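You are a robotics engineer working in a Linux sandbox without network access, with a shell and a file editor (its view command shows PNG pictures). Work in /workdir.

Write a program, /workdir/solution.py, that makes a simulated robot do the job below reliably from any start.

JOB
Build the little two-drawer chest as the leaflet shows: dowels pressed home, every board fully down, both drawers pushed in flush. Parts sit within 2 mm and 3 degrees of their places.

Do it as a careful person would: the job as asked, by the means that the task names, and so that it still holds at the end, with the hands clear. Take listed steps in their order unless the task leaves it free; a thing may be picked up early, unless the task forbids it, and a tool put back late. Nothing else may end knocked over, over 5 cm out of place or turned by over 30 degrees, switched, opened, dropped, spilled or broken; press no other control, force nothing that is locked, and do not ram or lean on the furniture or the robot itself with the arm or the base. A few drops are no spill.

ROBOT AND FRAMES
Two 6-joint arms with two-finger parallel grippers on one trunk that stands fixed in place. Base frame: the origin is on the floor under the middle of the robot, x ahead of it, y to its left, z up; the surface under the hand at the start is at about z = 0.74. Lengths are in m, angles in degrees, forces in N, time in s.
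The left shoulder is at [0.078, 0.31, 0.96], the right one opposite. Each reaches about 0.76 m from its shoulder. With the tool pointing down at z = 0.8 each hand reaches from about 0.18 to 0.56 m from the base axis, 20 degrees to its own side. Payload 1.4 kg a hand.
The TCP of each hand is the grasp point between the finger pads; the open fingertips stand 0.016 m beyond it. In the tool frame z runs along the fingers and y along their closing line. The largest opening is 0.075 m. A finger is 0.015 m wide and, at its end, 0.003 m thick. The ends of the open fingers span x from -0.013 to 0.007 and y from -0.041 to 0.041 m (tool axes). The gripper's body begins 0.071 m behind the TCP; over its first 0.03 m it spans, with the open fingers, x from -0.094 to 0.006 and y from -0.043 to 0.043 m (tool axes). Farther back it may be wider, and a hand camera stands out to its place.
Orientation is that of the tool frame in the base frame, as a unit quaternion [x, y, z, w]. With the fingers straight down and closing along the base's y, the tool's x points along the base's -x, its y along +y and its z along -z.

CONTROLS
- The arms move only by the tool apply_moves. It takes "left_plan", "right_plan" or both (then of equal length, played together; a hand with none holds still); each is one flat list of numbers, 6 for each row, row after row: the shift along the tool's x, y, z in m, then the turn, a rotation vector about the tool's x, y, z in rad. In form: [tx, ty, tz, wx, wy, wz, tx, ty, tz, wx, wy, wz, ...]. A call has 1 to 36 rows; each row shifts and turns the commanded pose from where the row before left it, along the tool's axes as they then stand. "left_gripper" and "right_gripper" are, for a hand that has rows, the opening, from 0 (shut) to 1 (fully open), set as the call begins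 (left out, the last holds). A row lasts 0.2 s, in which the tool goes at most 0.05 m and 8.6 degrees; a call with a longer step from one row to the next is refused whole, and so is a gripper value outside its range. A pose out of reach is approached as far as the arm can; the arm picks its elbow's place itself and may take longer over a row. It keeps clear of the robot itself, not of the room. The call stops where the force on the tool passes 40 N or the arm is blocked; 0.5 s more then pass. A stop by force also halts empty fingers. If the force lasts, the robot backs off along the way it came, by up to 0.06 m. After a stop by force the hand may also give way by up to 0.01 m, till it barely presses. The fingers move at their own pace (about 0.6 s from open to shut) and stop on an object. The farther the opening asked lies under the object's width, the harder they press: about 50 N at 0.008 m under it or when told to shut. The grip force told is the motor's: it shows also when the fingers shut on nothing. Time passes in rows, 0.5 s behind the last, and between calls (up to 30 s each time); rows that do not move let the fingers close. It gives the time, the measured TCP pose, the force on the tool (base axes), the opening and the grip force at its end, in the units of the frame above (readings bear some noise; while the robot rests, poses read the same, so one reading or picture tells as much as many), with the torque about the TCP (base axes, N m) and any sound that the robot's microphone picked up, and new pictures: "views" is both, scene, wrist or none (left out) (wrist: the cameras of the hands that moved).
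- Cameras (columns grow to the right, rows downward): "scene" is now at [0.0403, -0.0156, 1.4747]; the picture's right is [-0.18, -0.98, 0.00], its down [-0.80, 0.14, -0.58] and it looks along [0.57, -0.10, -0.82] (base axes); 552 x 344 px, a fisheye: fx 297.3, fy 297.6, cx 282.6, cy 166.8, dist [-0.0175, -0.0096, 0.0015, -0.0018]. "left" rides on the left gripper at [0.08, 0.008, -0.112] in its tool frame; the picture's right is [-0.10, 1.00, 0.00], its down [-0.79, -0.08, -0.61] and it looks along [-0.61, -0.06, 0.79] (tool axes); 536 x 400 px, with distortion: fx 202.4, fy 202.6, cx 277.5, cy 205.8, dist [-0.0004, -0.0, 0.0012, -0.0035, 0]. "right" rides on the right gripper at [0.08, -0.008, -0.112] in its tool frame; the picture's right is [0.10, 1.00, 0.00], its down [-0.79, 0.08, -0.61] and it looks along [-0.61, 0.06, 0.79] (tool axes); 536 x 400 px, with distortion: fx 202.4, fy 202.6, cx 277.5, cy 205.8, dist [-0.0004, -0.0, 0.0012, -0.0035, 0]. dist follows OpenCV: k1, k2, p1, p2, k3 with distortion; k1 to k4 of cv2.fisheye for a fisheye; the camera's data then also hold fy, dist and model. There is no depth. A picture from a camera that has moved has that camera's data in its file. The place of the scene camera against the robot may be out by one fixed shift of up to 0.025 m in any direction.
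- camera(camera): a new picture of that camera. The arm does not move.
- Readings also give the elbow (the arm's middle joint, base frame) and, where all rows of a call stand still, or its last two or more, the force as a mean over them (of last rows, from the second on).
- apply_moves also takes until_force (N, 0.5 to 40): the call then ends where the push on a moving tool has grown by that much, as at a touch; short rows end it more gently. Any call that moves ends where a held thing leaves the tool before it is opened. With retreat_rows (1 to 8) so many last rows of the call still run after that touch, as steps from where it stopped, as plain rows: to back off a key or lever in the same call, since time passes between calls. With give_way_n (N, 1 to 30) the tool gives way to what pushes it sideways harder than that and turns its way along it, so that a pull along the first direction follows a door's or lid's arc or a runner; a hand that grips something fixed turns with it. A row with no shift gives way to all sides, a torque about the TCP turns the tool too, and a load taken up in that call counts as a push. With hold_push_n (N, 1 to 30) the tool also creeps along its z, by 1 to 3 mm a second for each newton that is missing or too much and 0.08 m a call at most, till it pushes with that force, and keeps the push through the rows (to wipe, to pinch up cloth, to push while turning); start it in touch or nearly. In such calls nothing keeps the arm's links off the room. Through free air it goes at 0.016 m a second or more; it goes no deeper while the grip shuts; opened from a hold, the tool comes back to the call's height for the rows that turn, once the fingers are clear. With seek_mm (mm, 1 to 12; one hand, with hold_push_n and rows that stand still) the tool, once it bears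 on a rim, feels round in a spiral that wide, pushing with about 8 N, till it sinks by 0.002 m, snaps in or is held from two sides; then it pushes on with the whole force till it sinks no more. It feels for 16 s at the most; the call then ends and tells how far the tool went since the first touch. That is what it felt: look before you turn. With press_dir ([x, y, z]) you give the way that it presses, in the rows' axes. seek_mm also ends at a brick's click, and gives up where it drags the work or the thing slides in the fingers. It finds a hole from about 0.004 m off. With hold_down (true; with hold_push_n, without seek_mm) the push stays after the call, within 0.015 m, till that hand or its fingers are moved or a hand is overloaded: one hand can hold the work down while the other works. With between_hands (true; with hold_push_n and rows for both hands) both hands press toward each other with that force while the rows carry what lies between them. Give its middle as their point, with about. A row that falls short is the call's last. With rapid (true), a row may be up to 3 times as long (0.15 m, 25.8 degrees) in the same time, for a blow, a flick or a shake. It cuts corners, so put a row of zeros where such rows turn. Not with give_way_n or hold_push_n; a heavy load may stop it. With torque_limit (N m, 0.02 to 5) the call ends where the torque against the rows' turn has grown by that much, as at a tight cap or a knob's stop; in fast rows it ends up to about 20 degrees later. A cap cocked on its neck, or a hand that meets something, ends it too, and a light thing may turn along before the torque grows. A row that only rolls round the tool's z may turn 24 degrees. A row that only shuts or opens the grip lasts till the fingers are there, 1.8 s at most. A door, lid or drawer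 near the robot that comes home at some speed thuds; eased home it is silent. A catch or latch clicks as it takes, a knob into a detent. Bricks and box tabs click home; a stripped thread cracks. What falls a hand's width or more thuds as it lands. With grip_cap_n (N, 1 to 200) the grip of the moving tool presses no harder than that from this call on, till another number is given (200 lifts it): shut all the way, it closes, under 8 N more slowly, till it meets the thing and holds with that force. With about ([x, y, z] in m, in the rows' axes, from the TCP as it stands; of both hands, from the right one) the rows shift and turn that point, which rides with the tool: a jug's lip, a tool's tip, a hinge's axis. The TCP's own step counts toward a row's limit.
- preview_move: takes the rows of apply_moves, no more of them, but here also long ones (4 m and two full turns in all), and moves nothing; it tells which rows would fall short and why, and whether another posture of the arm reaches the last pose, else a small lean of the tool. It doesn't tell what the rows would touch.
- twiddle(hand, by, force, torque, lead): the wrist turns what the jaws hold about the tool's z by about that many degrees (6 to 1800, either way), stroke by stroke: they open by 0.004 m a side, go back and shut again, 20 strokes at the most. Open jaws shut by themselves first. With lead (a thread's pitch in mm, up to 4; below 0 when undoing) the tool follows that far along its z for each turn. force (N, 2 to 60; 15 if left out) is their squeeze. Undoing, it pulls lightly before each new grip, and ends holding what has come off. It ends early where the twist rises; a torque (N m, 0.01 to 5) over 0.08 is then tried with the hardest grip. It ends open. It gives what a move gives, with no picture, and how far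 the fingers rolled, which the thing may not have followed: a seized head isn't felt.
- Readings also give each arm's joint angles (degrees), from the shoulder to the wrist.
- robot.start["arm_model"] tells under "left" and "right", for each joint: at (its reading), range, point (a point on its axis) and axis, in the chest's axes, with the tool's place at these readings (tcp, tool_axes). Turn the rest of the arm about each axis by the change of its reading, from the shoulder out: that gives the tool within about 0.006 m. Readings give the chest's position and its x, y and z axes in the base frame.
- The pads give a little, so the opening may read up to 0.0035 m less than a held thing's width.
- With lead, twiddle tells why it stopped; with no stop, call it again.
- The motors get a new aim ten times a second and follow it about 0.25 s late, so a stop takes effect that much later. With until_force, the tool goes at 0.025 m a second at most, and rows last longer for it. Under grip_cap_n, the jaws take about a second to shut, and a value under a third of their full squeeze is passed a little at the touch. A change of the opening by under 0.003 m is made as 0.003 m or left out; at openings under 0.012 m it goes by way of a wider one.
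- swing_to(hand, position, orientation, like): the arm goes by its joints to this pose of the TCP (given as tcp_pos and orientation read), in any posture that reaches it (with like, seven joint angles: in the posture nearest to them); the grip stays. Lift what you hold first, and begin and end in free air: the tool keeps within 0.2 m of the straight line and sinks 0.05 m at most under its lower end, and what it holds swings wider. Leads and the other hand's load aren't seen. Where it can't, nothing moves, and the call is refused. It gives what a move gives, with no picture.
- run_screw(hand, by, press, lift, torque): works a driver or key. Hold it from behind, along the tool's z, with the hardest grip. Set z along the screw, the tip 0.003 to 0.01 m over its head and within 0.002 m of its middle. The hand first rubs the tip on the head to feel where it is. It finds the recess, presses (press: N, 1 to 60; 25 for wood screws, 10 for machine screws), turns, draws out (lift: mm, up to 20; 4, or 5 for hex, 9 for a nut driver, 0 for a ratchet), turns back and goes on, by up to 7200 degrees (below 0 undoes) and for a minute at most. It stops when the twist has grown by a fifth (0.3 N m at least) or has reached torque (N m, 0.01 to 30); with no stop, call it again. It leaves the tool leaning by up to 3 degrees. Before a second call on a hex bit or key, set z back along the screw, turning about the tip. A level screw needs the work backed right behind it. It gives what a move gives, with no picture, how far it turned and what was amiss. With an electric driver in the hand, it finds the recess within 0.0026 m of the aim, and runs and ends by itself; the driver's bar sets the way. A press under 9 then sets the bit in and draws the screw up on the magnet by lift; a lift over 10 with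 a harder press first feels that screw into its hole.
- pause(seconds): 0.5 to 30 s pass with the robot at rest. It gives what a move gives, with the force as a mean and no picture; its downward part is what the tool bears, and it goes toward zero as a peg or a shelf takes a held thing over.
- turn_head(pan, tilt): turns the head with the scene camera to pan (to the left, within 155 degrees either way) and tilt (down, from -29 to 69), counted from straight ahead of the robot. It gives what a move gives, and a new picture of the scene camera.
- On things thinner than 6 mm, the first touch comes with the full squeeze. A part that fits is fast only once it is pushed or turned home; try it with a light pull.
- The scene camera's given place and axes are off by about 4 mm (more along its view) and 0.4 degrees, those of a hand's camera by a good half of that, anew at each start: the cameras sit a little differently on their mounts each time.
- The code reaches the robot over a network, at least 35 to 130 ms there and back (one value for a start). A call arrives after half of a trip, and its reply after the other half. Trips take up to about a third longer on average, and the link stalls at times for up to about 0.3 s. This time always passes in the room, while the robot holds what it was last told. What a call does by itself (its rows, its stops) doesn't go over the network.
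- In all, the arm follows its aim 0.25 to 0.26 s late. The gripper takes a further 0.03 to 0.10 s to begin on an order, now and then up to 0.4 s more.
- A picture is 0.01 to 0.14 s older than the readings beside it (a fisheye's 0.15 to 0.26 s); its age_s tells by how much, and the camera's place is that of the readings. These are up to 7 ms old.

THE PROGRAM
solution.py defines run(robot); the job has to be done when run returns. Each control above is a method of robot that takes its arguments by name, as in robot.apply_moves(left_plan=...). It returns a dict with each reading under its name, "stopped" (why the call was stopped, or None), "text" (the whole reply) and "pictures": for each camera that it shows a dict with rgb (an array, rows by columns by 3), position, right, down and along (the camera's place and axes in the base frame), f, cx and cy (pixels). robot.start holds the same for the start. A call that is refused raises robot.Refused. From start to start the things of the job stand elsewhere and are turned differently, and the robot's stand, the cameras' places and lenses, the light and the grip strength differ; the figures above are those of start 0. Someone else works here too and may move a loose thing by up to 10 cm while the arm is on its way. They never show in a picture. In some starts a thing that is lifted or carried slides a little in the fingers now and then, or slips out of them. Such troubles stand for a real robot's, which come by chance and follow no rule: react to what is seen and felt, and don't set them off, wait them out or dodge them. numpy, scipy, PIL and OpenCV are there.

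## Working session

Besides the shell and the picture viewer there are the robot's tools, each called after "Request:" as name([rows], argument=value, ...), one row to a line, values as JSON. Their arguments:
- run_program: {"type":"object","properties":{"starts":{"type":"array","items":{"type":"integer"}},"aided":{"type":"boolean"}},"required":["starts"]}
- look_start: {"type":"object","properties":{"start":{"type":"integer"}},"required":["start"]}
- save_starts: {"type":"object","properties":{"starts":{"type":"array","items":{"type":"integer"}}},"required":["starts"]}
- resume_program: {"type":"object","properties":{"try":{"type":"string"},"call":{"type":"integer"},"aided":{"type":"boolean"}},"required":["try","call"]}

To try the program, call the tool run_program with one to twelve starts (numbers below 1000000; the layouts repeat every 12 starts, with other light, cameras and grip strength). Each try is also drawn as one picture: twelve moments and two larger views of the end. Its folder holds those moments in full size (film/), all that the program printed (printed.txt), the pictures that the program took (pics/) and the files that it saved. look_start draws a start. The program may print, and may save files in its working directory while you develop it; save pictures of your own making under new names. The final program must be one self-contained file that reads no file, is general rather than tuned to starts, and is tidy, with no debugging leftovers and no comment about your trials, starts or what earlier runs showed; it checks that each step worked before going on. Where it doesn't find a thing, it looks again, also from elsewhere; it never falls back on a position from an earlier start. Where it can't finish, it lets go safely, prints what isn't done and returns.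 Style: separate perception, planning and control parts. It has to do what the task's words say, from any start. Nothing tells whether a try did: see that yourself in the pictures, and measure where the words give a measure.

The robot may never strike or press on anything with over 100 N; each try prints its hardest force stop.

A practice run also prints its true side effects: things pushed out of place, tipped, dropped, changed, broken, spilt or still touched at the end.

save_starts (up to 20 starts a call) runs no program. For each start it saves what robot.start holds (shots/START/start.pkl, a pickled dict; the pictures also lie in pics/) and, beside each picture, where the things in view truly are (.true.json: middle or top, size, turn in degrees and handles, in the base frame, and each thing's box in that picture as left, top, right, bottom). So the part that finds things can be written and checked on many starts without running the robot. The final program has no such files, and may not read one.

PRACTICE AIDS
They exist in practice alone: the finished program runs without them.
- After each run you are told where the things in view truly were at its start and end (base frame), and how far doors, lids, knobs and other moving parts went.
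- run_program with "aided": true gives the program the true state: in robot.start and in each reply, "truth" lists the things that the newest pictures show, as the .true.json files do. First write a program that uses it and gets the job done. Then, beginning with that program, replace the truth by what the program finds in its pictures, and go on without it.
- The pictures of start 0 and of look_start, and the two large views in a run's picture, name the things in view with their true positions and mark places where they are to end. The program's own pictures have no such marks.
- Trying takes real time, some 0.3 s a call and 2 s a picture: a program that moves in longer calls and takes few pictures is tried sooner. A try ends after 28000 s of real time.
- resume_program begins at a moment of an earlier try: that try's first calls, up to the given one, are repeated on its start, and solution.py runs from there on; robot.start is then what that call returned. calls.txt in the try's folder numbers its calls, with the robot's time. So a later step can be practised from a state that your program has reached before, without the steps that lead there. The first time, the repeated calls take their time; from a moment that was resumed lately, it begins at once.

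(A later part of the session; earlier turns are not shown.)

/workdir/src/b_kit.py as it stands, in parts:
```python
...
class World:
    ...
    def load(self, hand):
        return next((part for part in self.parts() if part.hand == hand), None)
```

```bash
cd /workdir; python3 dev/cr.py 037_start130 2 0.7 597l 599l; python3 - <<'E'
import pickle,numpy as np
L=pickle.load(open('/workdir/runs/037_start130/log.pkl','rb'))
for i in range(584,593):
    n,a,r=L[i]; print(i,n,r['t'],len(a.get('left_plan',[]))//6,r['left_width'],r['left_tcp_pos'],[(t['centre'],t['tilt']) for t in r.get('truth',[]) if t['name']=='chest side'])
E
sed -n 1,118p src/b_kit.py
```

```text
584 apply_moves 1195.7 1 0.0144 [0.37, 0.1735, 0.8211] [([0.363, 0.23, 0.791], 0), ([0.364, 0.183, 0.791], 0)]
585 apply_moves 1197.5 6 0.0144 [0.3703, 0.1748, 0.8509] [([0.363, 0.23, 0.791], 0), ([0.364, 0.184, 0.819], 0)]
586 apply_moves 1198.4 1 0.0144 [0.3703, 0.1748, 0.851] [([0.363, 0.23, 0.791], 0), ([0.364, 0.184, 0.819], 0)]
587 apply_moves 1203.6 0 0.0144 [0.3705, 0.1746, 0.8514] [([0.363, 0.23, 0.791], 0), ([0.365, 0.184, 0.82], 0)]
588 apply_moves 1206.2 15 0.0 [0.3712, 0.1753, 0.9576] [([0.363, 0.235, 0.792], 7), ([0.377, 0.204, 0.794], 36)]
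589 swing_to 1207.0 0 0.0 [0.3713, 0.1753, 0.9576] [([0.363, 0.235, 0.792], 7), ([0.377, 0.204, 0.794], 36)]
590 apply_moves 1208.1 0 0.0 [0.3713, 0.1753, 0.9576] [([0.363, 0.235, 0.792], 7), ([0.377, 0.204, 0.794], 36)]
591 apply_moves 1210.4 0 0.0 [0.3713, 0.1753, 0.9577] [([0.363, 0.235, 0.792], 7), ([0.377, 0.204, 0.794], 36)]
592 swing_to 1211.2 0 0.0 [0.3713, 0.175, 0.9577] [([0.363, 0.235, 0.792], 7), ([0.377, 0.204, 0.794], 36)]


# ======================================================================================
# The kit: shapes of the parts, in millimetres, each in its own frame
# ======================================================================================

OTHER, WHITE, BLUE, WOOD, PINK, BLACK, BROWN, GREY = range(8)
RESTING = spread(1.5, 1.5, 0.1, 0.05, 0.05, 0.8)


class Part:
    """A rigid thing, and where it is.

    Its outline comes from boxes and from round pieces (pins, holes); the bulk lists further
    boxes that only take up room.  The play is the covariance of the ways in which it can shift.
    A held part has a hand, and a grip: its pose in that tool's frame; if it is only to be set
    down elsewhere, that place is its errand.  A part that has been put on the chest has that
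    for its base, until it is found to be home.
    """

    def __init__(self, name, boxes=(), rounds=(), bulk=(), at=None, edges=True):
        self.name = name
        self.boxes, self.bulk = ([(np.array(b[0:6:2]) * MM, np.array(b[1:6:2]) * MM, b[6]) for b in group]
                                 for group in (boxes, bulk))
        self.rounds = [(points * MM, colour) for points, colour in rounds]
        self.edges = edges
        self.pose = self.taken_from = np.eye(4) if at is None else at
        self.cov, self.play = spread(0.4, 0.4, 0.2, 0.1, 0.1, 0.2), RESTING
        self.hand = self.grip = self.errand = self.base = None
        self.home = self.lost = False

    def doubt(self, play, frame=None):
        """Sets how uncertain the pose is, along and about the axes of a frame (or of the board, at the part)."""
        local = inverse(self.pose) @ (pose(self.pose[:3, 3]) if frame is None else frame)
        turn = np.kron(np.eye(2), local[:3, :3])
        turn[:3, 3:] = np.cross(local[:3, 3], local[:3, :3].T).T
        self.cov = self.play = turn @ play @ turn.T

    def stir(self, size):
        """Allows for the part having shifted by so many times its play."""
        self.cov = self.cov + size ** 2 * self.play

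    def rest(self, level):
        """Takes the part to stand upright on a level."""
        self.pose = pose([*self.pose[:2, 3], level], rot_z(heading(self.pose)))
        self.doubt(RESTING)

    def at(self, place):
        """A copy at another pose."""
        twin = copy.copy(self)
        twin.pose = place
        return twin

    def shell(self, spacing=0.015):
        """Points all over the part, in its own frame."""
        return np.vstack([surface(lo, hi, spacing) for lo, hi, _ in self.boxes + self.bulk])


def turned(profile, x=0.0, y=0.0):
    """Points on an upright round piece; the profile lists (height, radius)."""
    a = np.arange(16) * np.pi / 8
    return np.vstack([np.c_[x + r * np.cos(a), y + r * np.sin(a), np.full(16, z)] for z, r in profile])


PEGS = (-42, 30)
PLINTH_TOP = 17
HOLES = [(x, y) for y in (-127.5, 0, 127.5) for x in PEGS]
HOLDER_Y = -178
HOLDER_HOLES = [(x, HOLDER_Y) for x in (-100, -60, -20, 20, 60, 100)]
UPRIGHTS = {'partition': (54.2, 185, 0), 'right side': (67.5, 232, -127.5), 'left side': (67.5, 279, 127.5)}
BACK_Y = 322
RACKS = [(y, 40, 8) for _, y, _ in UPRIGHTS.values()] + [(BACK_Y, 75, 2)]
TABLE = -9
RAILS = (-150, -50)


def make_board():
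    """The work board with all that is fixed to it: a dowel holder, rails and clips."""
    rails = [(*RAILS, y - 6, y + 6, 0, 25, BLACK) for y in (-70, 70)]
    clips = [(a * x - 8, a * x + 8, y + b * (half + 3) - 3, y + b * (half + 3) + 3, 0, 16, BLACK)
             for y, x, half in RACKS for a in (-1, 1) for b in (-1, 1)]
    boxes = [(-180, 180, -350.3, 350.3, -8, -0.7, BLUE), (-120, 120, -193.3, -163, 0.5, 11.3, BLACK)]
    return Part('work board', boxes, bulk=rails + clips)


class Chest(Part):
    """The plinth with all that has come home on it; its frame is under the plinth's middle."""

    def __init__(self):
        holes = [(turned([(PLINTH_TOP, 4.2)], x, y), BLACK) for x, y in HOLES]
        super().__init__('chest', [(-67.4, 67.4, -134.8, 134.8, 2.5, 16.8, WHITE)], holes, at=pose((0.085, 0, 0)))

    def join(self, part, place):
        """Makes a part a piece of the chest, at a place in its frame."""
        boxes, bulk = ([(*np.sort(apply(place, [lo, hi]), axis=0), colour) for lo, hi, colour in group]
                       for group in (part.boxes, part.bulk))
        bare = [(points, colour) for points, colour in self.rounds
                if not any(np.all((lo < points.mean(axis=0)) & (points.mean(axis=0) < hi)) for lo, hi, _ in boxes + bulk)]
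        self.rounds = bare + [(apply(place, points), colour) for points, colour in part.rounds]
        self.boxes, self.bulk, part.home = self.boxes + boxes, self.bulk + bulk, True

    def pegs(self):
        """The dowels, pins and knobs alone."""
        twin = self.at(self.pose)
        twin.boxes = []
        return twin


def make_upright(name):
    rear, y, _ = UPRIGHTS[name]
    pins = [(turned([(75, 4), (82.5, 4), (84.7, 2.5)], x), WOOD) for x in PEGS]
    return Part(name, [(-67.5, rear, -7.4, 7.4, 0.5, 74.7, WHITE)], pins,
                [(x - 4, x + 4, -4, 4, 75, 85, WOOD) for x in PEGS], pose((0, y * MM, 0)))


def make_back():
    return Part('back', [(-124.5, 124.5, -1.4, 1.4, -0.3, 73.2, BROWN)], at=pose((0, BACK_Y * MM, 0)))
```

View /tmp/a.png

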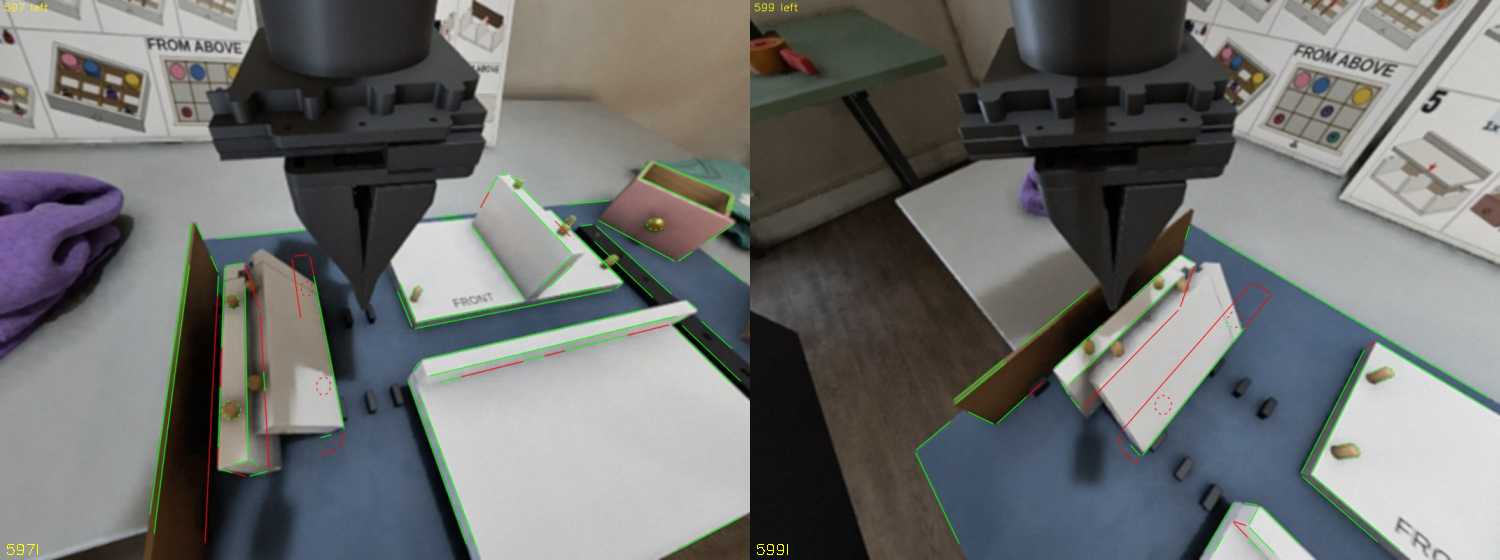

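```bash
cd /workdir; for r in 126 127 129 130 131 132 134 135 137; do echo "--- $r"; grep -E "TROUBLE|DESYNC|push_down|== pull|thud|crack" runs/037_start$r/log.txt | cut -c1-130 | head -9; done; sed -n '/^def track_down/,/^def [a-z_]*(/p' src/*.py; cat src/n_drawers.py
```

```text
--- 126
[442 921s] TROUBLE no loose dowel can be taken
[637 1284s] DESYNC ('right',) [ 0.1 -1.   2.4 -1.7 -0.4 -0.8]
[710 1429s] TROUBLE right hand out of reach, approached as far as the arm can
[719 1452s] TROUBLE right hand out of reach, approached as far as the arm can
[724 1457s] TROUBLE right hand out of reach, approached as far as the arm can
[727 1459s] TROUBLE swing_to was refused: it found no way there; nothing moved
[729 1461s] TROUBLE right hand out of reach, approached as far as the arm can
[734 1466s] TROUBLE right hand out of reach, approached as far as the arm can
[737 1467s] TROUBLE swing_to was refused: it found no way there; nothing moved
--- 127
[540 1067s] TROUBLE no loose dowel can be taken
--- 129
[531 1025s] TROUBLE the right fingers have missed their hold
--- 130
[315 670s] DESYNC ('left',) [-0.  -0.9  2.3 -1.4 -0.8 -0.4]
[588 1206s] TROUBLE stopped in row 5 (left hand): the held thing left the tool; the commanded pose is now the measured one
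[601 1238s] TROUBLE no hand can bring the right side to its place
[605 1246s] TROUBLE no hand can bring the right side to its place
[608 1250s] TROUBLE no hand can bring the right side to its place
[610 1253s] TROUBLE no hand can bring the right side to its place
[612 1255s] TROUBLE no hand can bring the right side to its place
[614 1257s] TROUBLE no hand can bring the right side to its place
--- 131
[450 911s] DESYNC ('right',) [ 0.2  0.2 -1.8  2.3  0.6  0.7]
[716 1445s] TROUBLE right hand out of reach, approached as far as the arm can
[724 1465s] TROUBLE right hand out of reach, approached as far as the arm can
[732 1486s] TROUBLE right hand out of reach, approached as far as the arm can
[740 1506s] TROUBLE right hand out of reach, approached as far as the arm can
[748 1526s] TROUBLE right hand out of reach, approached as far as the arm can
[751 1528s] TROUBLE swing_to was refused: it found no way there; nothing moved
[756 1545s] TROUBLE right hand out of reach, approached as far as the arm can
[764 1565s] TROUBLE right hand out of reach, approached as far as the arm can
--- 132
[202 420s] DESYNC ('right',) [-0.  -0.9  2.5 -1.   0.4 -0.3]
[517 1065s] TROUBLE the left fingers have missed their hold
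[527 1094s] DESYNC ('right',) [-0.   1.8 -3.5  2.6 -0.2 -0.4]
[882 1830s] == push_down [79.5, -109.4, 107.9] 25
[892 1857s] == push_down [78.2, -108.6, 108.5] 25
--- 134
[527 1141s] TROUBLE no loose dowel can be taken
--- 135
[682 1341s] TROUBLE the back has not found its grooves
[811 1575s] TROUBLE the top has not found its pegs
--- 137
[285 579s] TROUBLE the left fingers have missed their hold
def track_down(picture, part, others, places, doubt, share=0.5):
    """The pose, near one of some places, at which a picture shows most of a part's outline; None unless that is well over a share of it."""
    best = 5, None
    for place in places:
        twin = part.at(place)
        twin.doubt(doubt)
        if confirm(picture, twin, others):
            looked, found = picture.counts[twin]
            best = max(best, (found - share * looked, twin.pose), key=lambda option: option[0])
    return best[1]


def spot_fingers(picture, width, at):


# ======================================================================================
# The job: the drawers
# ======================================================================================

CHEST_FRONT, BAY_Y, BAY_HALF = -0.0675, 0.06375, 0.0557
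DRAWER_REAR = (0.1165, 0, 0.03)
DRAWER_EDGES = np.array([[0, side * BAY_HALF, 0.045] for side in (-1, 1)])
IN_BAY = spread(3, 0.8, 0.2, 0.1, 0.1, 0.7)


def flush(bay):
    return pose((CHEST_FRONT, bay, PLINTH_TOP * MM))


class Drawers:
    """Slides the drawers into the chest and pushes them flush."""

    def __init__(self, bench):
        self.bench, self.survey, self.rig, self.world, self.plan = bench, bench.survey, bench.rig, bench.world, bench.plan
        self.chest, self.empty, self.bay, self.pushes = self.world.chest, [-BAY_Y, BAY_Y], None, 0

    def way_in(self, bay):
        """A drawer's places, in the chest's frame, on its way over the rail in front and into a bay.

        It goes in askew, with one corner first, and steps aside until that meets the wall; then the other corner is clear.
        Each row has, in millimetres and degrees: the rear's depth and sidestep, the skew, the front's height and the dip.
        """
        rail, side = (RAILS[1] * MM - self.chest.pose[0, 3] - CHEST_FRONT + DRAWER_REAR[0]) / MM, np.sign(bay)
        way = [(-11, -3, 5, 30.3, 2.5), (-0.5, -3, 5, 30.3, 2.5), (-0.5, 4.5, 5, 30.3, 2.5), (12, 2, 4.5, 30.3, 2.5),
               (30, 0, 0.5, 29.5, 2.5), (rail + 11, 0, 0, 28, 2.5), (rail + 19, 0, 0, 18.5, 0.5), (85, 0, 0, 17.5, 0)]
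        return np.array([pose((CHEST_FRONT + depth * MM, bay + side * aside * MM, z * MM), rot_z(-side * skew * DEG))
                         @ pose((-DRAWER_REAR[0], 0, 0), rot_y(dip * DEG)) for depth, aside, skew, z, dip in way])

    def advance(self):
        """Does the next thing toward one more drawer in its bay."""
        drawers = [drawer for drawer in self.world.drawers if not drawer.home]
        drawer = next((drawer for drawer in drawers if drawer.hand or drawer.base), None)
        if drawer is None:
            self.take_next(drawers)
        elif drawer.hand:
            self.slide_in(drawer)
        else:
            self.close(drawer)

    def take_next(self, drawers):
        if not drawers:
            self.survey.relocate()
            raise Trouble('a drawer is missing')
        goals = {bay: self.chest.pose @ self.way_in(bay)[[0, -1]] for bay in self.empty}

        def worth(pair):
            drawer, bay = pair
            direct = self.plan.either(FRONT_GRIPS, [drawer.pose, *goals[bay]], [drawer]).score
            return max(direct, self.plan.either(DRAWER_GRIPS, [drawer.pose], [drawer]).score / 3 - 5)

        drawer, self.bay = max(itertools.product(drawers, self.empty), key=worth)
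        self.bench.fetch(drawer, FRONT_GRIPS, goals[self.bay], DRAWER_GRIPS, drawer_places(0.03, np.arange(-90, 91, 30) * DEG))

    def depth(self, drawer):
        return (inverse(self.chest.pose) @ drawer.pose)[0, 3]

    def lead(self, drawer, place):
        """Moves a held drawer toward a place, and tells how far it stays behind."""
        self.rig.glide(drawer.hand, self.chest.pose @ place @ inverse(drawer.grip), 0.004, point=apply(drawer.grip, DRAWER_REAR))
        return place[0, 3] - self.depth(drawer)

    def back_out(self, drawer, way):
        """Takes a held drawer back along its way in, if it is on that way."""
        if np.linalg.norm((inverse(self.chest.pose) @ drawer.pose - flush(self.bay))[1:3, 3]) < 0.025:
            for place in [*way[::-1], shifted(way[0], (-0.015, 0, 0))]:
                if place[0, 3] < self.depth(drawer) - 0.002:
                    self.lead(drawer, place)
            self.chest.stir(1.5)

    def slide_in(self, drawer):
        hand, chest, way = drawer.hand, self.chest, self.way_in(self.bay)
        self.back_out(drawer, way)
        self.bench.bring(drawer, chest.pose @ shifted(way[0], (-0.008, 0, 0.02)))
        self.survey.watch(drawer, chest.pose @ way[[0, -1]])
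        self.bench.hover(drawer, chest, way[0], DRAWER_REAR, chest.pose[:3, 0], 0.001, 0.6 * DEG)
        self.rig.park(other(hand))
        for index, place in enumerate(way[1:]):
            if not any(self.lead(drawer, place) < lag for lag in (0.003, 0.005, 0.008)[:2 + (index > 2)]):
                raise Trouble('the drawer has caught on its way in')
        self.rig.relax(hand)
        self.rig.release(hand, self.rig.arms[hand].width + 0.008)
        drawer.base, drawer.pose = chest, chest.pose @ pose((self.depth(drawer), self.bay, PLINTH_TOP * MM))
        drawer.doubt(IN_BAY)
        self.rig.rise(hand, 0.045)
        self.rig.look(hand)

    def close(self, drawer):
        """Measures how far a drawer stands out of its bay, and pushes it unless it is flush."""
        if not any(self.survey.inspect(drawer) for _ in range(3)):
            drawer.base, drawer.lost = None, True
            raise Trouble('the drawer does not show in its bay')
        proud = CHEST_FRONT - apply(inverse(self.chest.pose) @ drawer.pose, DRAWER_EDGES)[:, 0]
        if proud.mean() > (0.0009 if self.pushes < 2 else 0.0014):
            self.pushes += 1
            self.push(drawer, proud)
        elif proud.mean() < -0.0012:
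            self.pull(drawer)
        else:
            self.pushes = 0
            self.empty.remove(self.bay)
            self.chest.join(drawer, flush(self.bay))

    def push(self, drawer, proud):
        """Pushes on the drawer's edge that stands out most, until the fingers meet the board beside it."""
        chest, out = self.chest, proud.max()
        places = [chest.pose @ pose((-gap, 0, 0)) for gap in (0.008, out + 0.01)]
        choices = [self.plan.either(front_touches(point), places, [drawer]) for point in apply(flush(self.bay), DRAWER_EDGES)]
        choice = choices[np.argmax([choice.score for choice in choices] + 2000 * proud)]
        if not choice:
            raise Trouble('no hand can push the drawer')
        hand, ahead = choice.hand, chest.pose[:3, 0]
        self.rig.go(hand, chest.pose @ shifted(choice.tool, (-out - 0.015, 0, 0.01)), 0.0)
        self.bench.line_up(hand, lambda: chest.pose @ choice.tool, out + 0.008, way=-ahead, within=0.0012)
        tool = chest.pose @ choice.tool
        if out > 0.008:
            self.rig.glide(hand, shifted(tool, -0.005 * ahead), 0.004)
            self.rig.settle(hand, shifted(tool, -0.004 * ahead), within=0.0012, tries=2, way=ahead)
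        self.rig.glide(hand, tool, 0.002, force=3 * ahead)
        self.rig.relax(hand)
        self.rig.glide(hand, shifted(tool, (-0.025, 0, 0.02)))
        drawer.pose = chest.pose @ flush(self.bay)
        drawer.doubt(IN_BAY)
        chest.stir(1)

    def pull(self, drawer):
        """Draws a drawer that has gone in too far out again by its knob."""
        choice = self.plan.either(KNOB_GRIPS, [drawer.pose, shifted(drawer.pose, (-0.012, 0, 0))], [drawer])
        if not choice:
            raise Trouble('no hand can pull the drawer')
        hand, back = choice.hand, -0.012 * self.chest.pose[:3, 0]
        self.rig.go(hand, raised(drawer.pose @ choice.tool, 0.035), choice.opening)
        self.bench.line_up(hand, lambda: drawer.pose @ choice.tool, 0.02, within=0.0012)
        self.rig.glide(hand, drawer.pose @ choice.tool)
        self.bench.grip(hand, choice.width)
        self.rig.glide(hand, shifted(drawer.pose @ choice.tool, back), 0.003)
        self.rig.relax(hand)
        self.rig.release(hand, choice.opening)
        drawer.pose = shifted(drawer.pose, back)
        drawer.doubt(IN_BAY)
        self.rig.rise(hand, 0.035)
```

```bash
cd /workdir; ls; ls dev src; wc -l src/*.py; ls runs | tail -30
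```

```text
__pycache__
dev
pics
runs
shots
solution.py
src
start0
tmp
dev:
bot1.py
cal1.py
cal2.py
cal3.py
cell0.py
cr.py
crop.py
dbg.py
drift.py
dw.py
e1.py
e2.py
e3.py
e4.py
e5.py
e6.py
e7.py
ed.py
env.py
fitkin.py
fr.py
g1.py
g2.py
geo.py
hooks.py
innov.py
ins.sh
jt.py
jumps.py
kin.py
lay.py
lg.sh
lib0.py
mk.sh
mk_all.sh
mock.py
mont.py
mounts.py
picks.py
presses.py
presses2.py
probe.py
replay.py
ser.py
stiff.py
t1.py
t10.py
t11.py
t12.py
t13.py
t14.py
t2.py
t20.py
t21.py
t22.py
t23.py
t24.py
t25.py
t26.py
t27.py
t28.py
t29.py
t3.py
t30.py
t31.py
t32.py
t33.py
t34.py
t35.py
t36.py
t37.py
t38.py
t39.py
t4.py
t40.py
t41.py
t42.py
t43.py
t44.py
t45.py
t5.py
t6.py
t7.py
t8.py
t9.py
tilts.py
tr.py
view.py
x1.py
x2.py
x3.py
x4.py
x5.py
x6.py
x7.py
x8.py
x_cap.py
y1.py
y2.py
y3.py
y4.py
y5.py
y6.py
y9.py

src:
a_geometry.py
b_kit.py
c_arm.py
d_vision.py
e_calibration.py
f_search.py
g_grips.py
h_planner.py
i_control.py
j_survey.py
k_board.py
l_dowels.py
m_carcass.py
n_drawers.py
z_job.py
zz_run.py
   118 src/a_geometry.py
   175 src/b_kit.py
   150 src/c_arm.py
   391 src/d_vision.py
    97 src/e_calibration.py
   230 src/f_search.py
   169 src/g_grips.py
   428 src/h_planner.py
   231 src/i_control.py
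   197 src/j_survey.py
   183 src/k_board.py
   289 src/l_dowels.py
   197 src/m_carcass.py
   147 src/n_drawers.py
   123 src/z_job.py
    19 src/zz_run.py
  3144 total
034_start114
034_start115
034_start116
034_start117
034_start118
034_start119
034_start120
034_start121
034_start122
034_start123
034_start124
034_start125
035_start122
036_start117
037_start126
037_start127
037_start128
037_start129
037_start130
037_start131
037_start132
037_start133
037_start134
037_start135
037_start136
037_start137
038_start127
038_start129
039_start127
039_start129
```

```bash
cd /workdir; cat src/l_dowels.py
```

```text
# ======================================================================================
# The job: the dowels
# ======================================================================================

DEEP, SHALLOW = 0.0155, 0.0105
DOWEL_SINKS = 0.011
DOWEL_IN_HAND = spread(1.5, 0.3, 1.5, 1.5, 5, 1.5)


class Dowelling:
    """Picks up the dowels, stands them up by passing them from hand to hand, and presses them into the plinth."""

    def __init__(self, bench):
        self.bench, self.survey, self.rig, self.world, self.plan = bench, bench.survey, bench.rig, bench.world, bench.plan
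        self.empty = list(HOLES)
        self.misses, self.tries = [], 0

    def mouth(self, hole):
        return apply(self.world.chest.pose, np.array([*hole, PLINTH_TOP]) * MM)

    def ease_at(self, hand, hole):
        """How easily a hand presses a dowel into a hole, and how far it leans for that."""
        options = [(standing_grips(self.mouth(hole) + [0, 0, 0.022], DEEP, [lean]), lean) for lean in (12, 18, 24)]
        return max((self.plan.ease(hand, grips.tools).max() - (lean - 12) / 5, lean * DEG) for grips, lean in options)

    def holes_of(self, hand):
        """The empty holes that a hand serves about as well as the other one; those it serves far better come first."""
        lead = {hole: max(self.ease_at(hand, hole)[0], -20) - max(self.ease_at(other(hand), hole)[0], -20) for hole in self.empty}
        return sorted((hole for hole in self.empty if lead[hole] > -1), key=lambda hole: -lead[hole])

    def advance(self):
        """Does the next thing toward one more dowel in the plinth."""
        dowel = next((dowel for dowel in self.world.dowels if dowel.hand), None)
        if dowel is None:
            return self.take_next()
        self.tries += 1
        if self.tries > 2:
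            return self.lay_out(dowel)
        holes, overlap = self.holes_of(dowel.hand), self.overlap(dowel)
        upright = dowel.grip[2, 2] > 0.8 and 0.0115 < overlap < 0.019
        for hole in holes if upright else ():
            choice = self.way_to_insert(dowel, hole)
            if choice.score > -7:
                return self.insert(dowel, hole, choice)
        if abs(dowel.grip[1, 2]) > 0.5 or dowel.grip[2, 2] < -0.7 or overlap > 0.016 or not self.hand_over(dowel):
            self.lay_out(dowel)
        return None

    @staticmethod
    def overlap(dowel):
        """How much of a held dowel's length is not clear of the fingers, counted from its held end."""
        along = np.arange(-0.015, 0.0151, 0.0005)
        points = apply(dowel.grip, along[:, None] * UP) * [1, 0, 1]
        between = Solids([make_hand('', 0, np.eye(4))]).distance(points) < 0.0002
        return along[between].max(initial=-0.015) + 0.015

    def way_to_take(self, hand, dowel, squeeze, ignore=()):
        if stands(dowel):
            grips = standing_grips(dowel.pose[:3, 3], *((DEEP, (12, 20, 28)) if self.holes_of(hand) else (SHALLOW, (36, 28))))
        elif squeeze:
            return self.plan.squeeze(hand, dowel, ignore)
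        else:
            grips = free_end_grips(dowel.pose)
        grips.merits -= 2 * self.plan.hides(hand, grips.tools, dowel, ignore)
        return self.plan.choose(hand, grips, [np.eye(4)], [dowel, *ignore])

    def choose_dowel(self, ignore=()):
        """The worth of the loose dowel that is best taken next, the dowel, the way to take it, and whether that is a mere squeeze."""
        serves = {hand: bool(self.holes_of(hand)) for hand in HANDS}
        best = (-np.inf, None, Choice(), False)
        for squeeze in (False, True):
            for dowel, hand in itertools.product(self.world.loose_dowels(), HANDS):
                if squeeze and (best[0] > -3.5 or stands(dowel)):
                    continue
                choice = self.way_to_take(hand, dowel, squeeze, ignore)
                direct = serves[hand] if stands(dowel) else serves[other(hand)]
                worth = choice.score - 2.5 * squeeze - 1.5 * (not direct and not squeeze) + 2 * stands(dowel) - 2 * self.missed(dowel)
                best = max(best, (worth, dowel, choice, squeeze), key=lambda option: option[0])
        return best

    def missed(self, dowel):
        return sum(np.linalg.norm(dowel.pose[:3, 3] - miss) < 0.007 for miss in self.misses)

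    def take_next(self):
        """Takes the handiest loose dowel; if none is handy, looks for more or nudges one."""
        if not self.world.loose_dowels():
            self.survey.find_dowels(len(self.empty))
        worth, dowel, choice, squeeze = self.choose_dowel()
        if worth < -6 and len(self.world.loose_dowels()) < len(self.empty):
            self.survey.find_dowels(len(self.empty), views=5)
            worth, dowel, choice, squeeze = self.choose_dowel()
        if worth < -6 and self.clear_way(worth):
            return None
        if worth < -6:
            pushes = [(self.plan.nudge(hand, loose), loose) for loose in self.world.loose_dowels() for hand in HANDS if not stands(loose)]
            push, loose = max(pushes, key=lambda pair: pair[0].score - 2 * self.missed(pair[1]), default=(Choice(), None))
            if push and push.score - 2 * self.missed(loose) > worth - 1:
                return self.nudge(loose, push)
        if not choice:
            self.world.dowels = []
            raise Trouble('no loose dowel can be taken')
        return self.pick(dowel, choice, squeeze)

    def clear_way(self, worth):
        """Moves a drawer or the top aside if that makes a dowel much easier to take, and tells if there was such a move to try."""
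        for part in [*self.world.drawers, self.world.top]:
            if Solids([part]).distance(np.array([dowel.pose[:3, 3] for dowel in self.world.loose_dowels()] + [9 * UP]), 0.1).min() < 0.07:
                better, dowel, free, squeeze = self.choose_dowel([part])
                spare = better - max(worth + 2, -7)
                for place, choice in self.plan.asides(part, dowel.pose[:3, 3]) if spare > 0 else ():
                    here, part.pose = part.pose, place
                    loss, part.pose = free.score - self.way_to_take(free.hand, dowel, squeeze).score, here
                    if loss < min(spare, 1) + 0.5:
                        if self.survey.still_there(dowel):
                            self.bench.take(part, choice, place)
                            self.bench.deliver(part)
                        return True
        return False

    def approach(self, dowel, choice, replan):
        """Brings a hand over a dowel and looks; tells the choice as it stands then, or None if the dowel is gone."""
        planned = dowel.pose
        self.misses.append(planned[:3, 3])
        if self.plan.hides(choice.hand, choice.tool, dowel) and not self.survey.still_there(dowel):
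            return None
        self.rig.go(choice.hand, raised(choice.tool, 0.04), choice.opening)
        dowel.stir(0 if stands(dowel) else 0.6)
        known = list(self.world.dowels)
        self.survey.update_dowels(self.rig.look(choice.hand)[0][0], np.repeat(planned[:2, 3], 2) + [-0.07, 0.07, -0.07, 0.07])
        if dowel not in self.world.dowels or self.world.lost():
            return None
        if self.world.dowels != known or np.linalg.norm(step_between(planned, dowel.pose)[:5] * [1, 1, 1, 0.015, 0.015]) > 0.002:
            choice = replan()
            if choice.score < -9:
                return None
            self.rig.go(choice.hand, raised(choice.tool, 0.04), choice.opening)
        return choice

    def nudge(self, dowel, push):
        push = self.approach(dowel, push, lambda: self.plan.nudge(push.hand, dowel))
        if push:
            self.bench.line_up(push.hand, lambda: push.tool, 0.012, within=0.0012)
            self.rig.glide(push.hand, raised(push.tool, -0.0015), 0.004)
            self.rig.glide(push.hand, raised(push.end, -0.0015), 0.003)
            self.world.dowels.remove(dowel)
            self.rig.rise(push.hand, 0.035)
            self.survey.find_dowels(len(self.world.loose_dowels()) + 1, (dowel.pose + push.end - push.tool)[:3, 3], 4)

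    def pick(self, dowel, choice, squeeze):
        hand = choice.hand
        choice = self.approach(dowel, choice, lambda: self.way_to_take(hand, dowel, squeeze))
        if not choice:
            return
        planned = dowel.pose

        def aim():
            return shifted(choice.tool, (dowel.pose - planned)[:3, 3] * [1, 1, stands(dowel)])

        self.bench.line_up(hand, aim, 0.019 if stands(dowel) else 0.011)
        self.rig.glide(hand, raised(aim(), 0 if stands(dowel) else -0.0015), 0.005)
        self.world.dowels.remove(dowel)
        self.clamp(hand, dowel)
        self.world.dowels.append(dowel)
        hole = next((hole for hole in self.empty if np.linalg.norm(self.mouth(hole)[:2] - planned[:2, 3]) < 0.004), None)
        if hole and stands(dowel):
            self.drive(dowel, hole)
        else:
            self.rig.rise(hand, 0.04)
            self.check_hold(dowel)

    def clamp(self, hand, dowel):
        width, tool = self.bench.grip(hand, 0.008, 0.03), self.rig.tool(hand)
        if width < 0.0053:
            raise Trouble(f'the {hand} fingers hold something thinner than a dowel')
        grip = inverse(tool) @ dowel.pose
        if abs(grip[1, 2]) > 0.5:
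            grip[:3, 2] = np.cross([0, 1, 0], tool[2, :3])
        dowel.hand, dowel.grip, self.tries = hand, clamped(grip, width > 0.02), 0
        dowel.pose = tool @ dowel.grip

    def check_hold(self, dowel):
        return self.bench.check_hold(dowel, DOWEL_IN_HAND)

    def lay_out(self, dowel):
        """Lays a held dowel on the loose top, where there is room to take it by one end."""
        hand = dowel.hand
        tool, place = self.plan.laying(dowel, hand if self.holes_of(other(hand)) else other(hand))
        self.rig.go(hand, raised(tool, 0.03))
        self.rig.look(hand)
        self.rig.settle(hand, raised(tool, 0.008), within=0.002)
        self.rig.glide(hand, raised(tool, -0.001), 0.004)
        self.rig.release(hand, self.rig.arms[hand].width + 0.01)
        dowel.pose = pose([*dowel.pose[:2, 3], place[2, 3]], place[:3, :3])
        dowel.doubt(spread(3, 3, 0.4, 1, 1, 8))
        self.rig.rise(hand, 0.035)
        self.rig.look(hand)

    def hand_over(self, dowel):
        giver, taker = dowel.hand, other(dowel.hand)
        holes = self.holes_of(taker)
        leans, overlap = ([self.ease_at(taker, holes[0])[1]], DEEP) if holes else ([50 * DEG, 75 * DEG], SHALLOW)
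        meeting = self.plan.meeting(dowel, leans, overlap)
        if meeting is None:
            return False
        giving, taking, lean = meeting
        self.rig.go(giver, giving)
        self.check_hold(dowel)
        self.rig.travel(taker, shifted(taking, 0.05 * dowel.pose[:3, 2]), 0.02)
        wanted = axial_grip(lean, min(overlap, 0.028 - self.overlap(dowel)))

        def aim():
            options = spun(dowel.pose @ FLIP, 360) @ inverse(wanted)
            return options[np.argmax(np.sum(options[:, :3, :3] * taking[:3, :3], axis=(1, 2)))]

        for gap in (0.032, overlap + 0.004, overlap + 0.004):
            self.rig.look(*HANDS)
            self.rig.settle(taker, shifted(aim(), gap * dowel.pose[:3, 2]), way=dowel.pose[:3, 2])
        self.rig.glide(taker, aim(), 0.005)
        self.rig.settle(taker, aim(), within=0.0012, tries=2, way=np.zeros(3))
        self.rig.look(*HANDS)
        self.clamp(taker, dowel)
        dowel.doubt(DOWEL_IN_HAND / 2, self.rig.tool(taker))
        self.rig.set_fingers(giver, 0.02)
        self.rig.glide(giver, shifted(self.rig.tool(giver), 0.04 * unit(0.5 * dowel.pose[:3, 2] - self.rig.tool(giver)[:3, 2])))
        self.rig.look(*HANDS)
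        self.rig.park(giver)
        return True

    def way_to_insert(self, dowel, hole):
        grips = Grips(0.01, [(tool, 0) for tool in spun(pose(self.mouth(hole) + DOWEL_END) @ FLIP, 48) @ inverse(dowel.grip)])
        grips.merits = -np.abs(self.plan.cal.joints(dowel.hand, grips.tools)[:, 4]) * 6
        return self.plan.choose(dowel.hand, grips, [np.eye(4)])

    def insert(self, dowel, hole, choice):
        """Lowers a held dowel into a hole, anew if it lands on the rim, and drives it home."""
        hand = dowel.hand

        def aim():
            return plumb(choice.tool, dowel.grip, self.mouth(hole))

        self.rig.go(hand, raised(choice.tool, 0.025))
        self.survey.watch(dowel, [choice.tool @ dowel.grip])
        for _ in range(3):
            self.check_hold(dowel)
            foot = apply(dowel.grip, DOWEL_END)
            self.bench.line_up(hand, aim, 0.004, foot, tries=6)
            self.rig.glide(hand, raised(aim(), -0.0075), 0.002, point=foot)
            self.rig.look(hand)
            off = apply(dowel.pose, DOWEL_END) - self.mouth(hole)
            if off[2] < -0.0018 and np.linalg.norm(off[:2]) < 0.003:
                return self.drive(dowel, hole)
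            self.rig.relax(hand)
            self.rig.rise(hand, 0.008)
            self.world.chest.stir(1)
        raise Trouble('the dowel has not found its hole')

    def bear_down(self, dowel, start, force):
        """Adds some force to the push on a held dowel, along the line straight down from a pose of the hand."""
        sunk = (start - self.rig.tool(dowel.hand))[2, 3]
        self.rig.glide(dowel.hand, raised(start, -sunk - 0.002), 0.001, force=-force * UP, point=apply(dowel.grip, DOWEL_END))

    def drive(self, dowel, hole):
        """Presses a dowel that is in its hole until it snaps, and then home; lets go, and measures how far it stands out."""
        hand, chest = dowel.hand, self.world.chest
        home = pose(np.array([*hole, PLINTH_TOP]) * MM + DOWEL_END - DOWEL_SINKS * UP)
        start, snaps = self.rig.tool(hand), self.rig.snaps
        with contextlib.suppress(Trouble):
            for force in (6, 3, 3, 3, 3, 3):
                if self.rig.snaps == snaps and self.rig.arms[hand].force[2] < 23:
                    self.bear_down(dowel, start, force)
            self.bear_down(dowel, start, 4)
        # Fingers that reach far down the dowel land on the plinth before it is home.
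        snapped = self.rig.snaps > snaps and self.overlap(dowel) < 0.0175
        chest.stir(1)
        self.rig.relax(hand)
        self.rig.release(hand, 0.02)
        dowel.pose = chest.pose @ raised(home, 0 if snapped else 0.002)
        dowel.doubt(spread(1, 1, 0.5 if snapped else 3, 0.5, 0.5, 0.5))
        self.rig.rise(hand, 0.035)
        seen = dowel in self.rig.look(hand)[1]
        if not seen and not snapped:
            self.world.dowels.remove(dowel)
            self.survey.find_dowels(len(self.world.loose_dowels()) + 1, self.mouth(hole), 3)
        elif dowel.pose[2, 3] < home[2, 3] + (0.002 if snapped else 0.001):
            self.empty.remove(hole)
            self.world.dowels.remove(dowel)
            chest.join(dowel, home)
```

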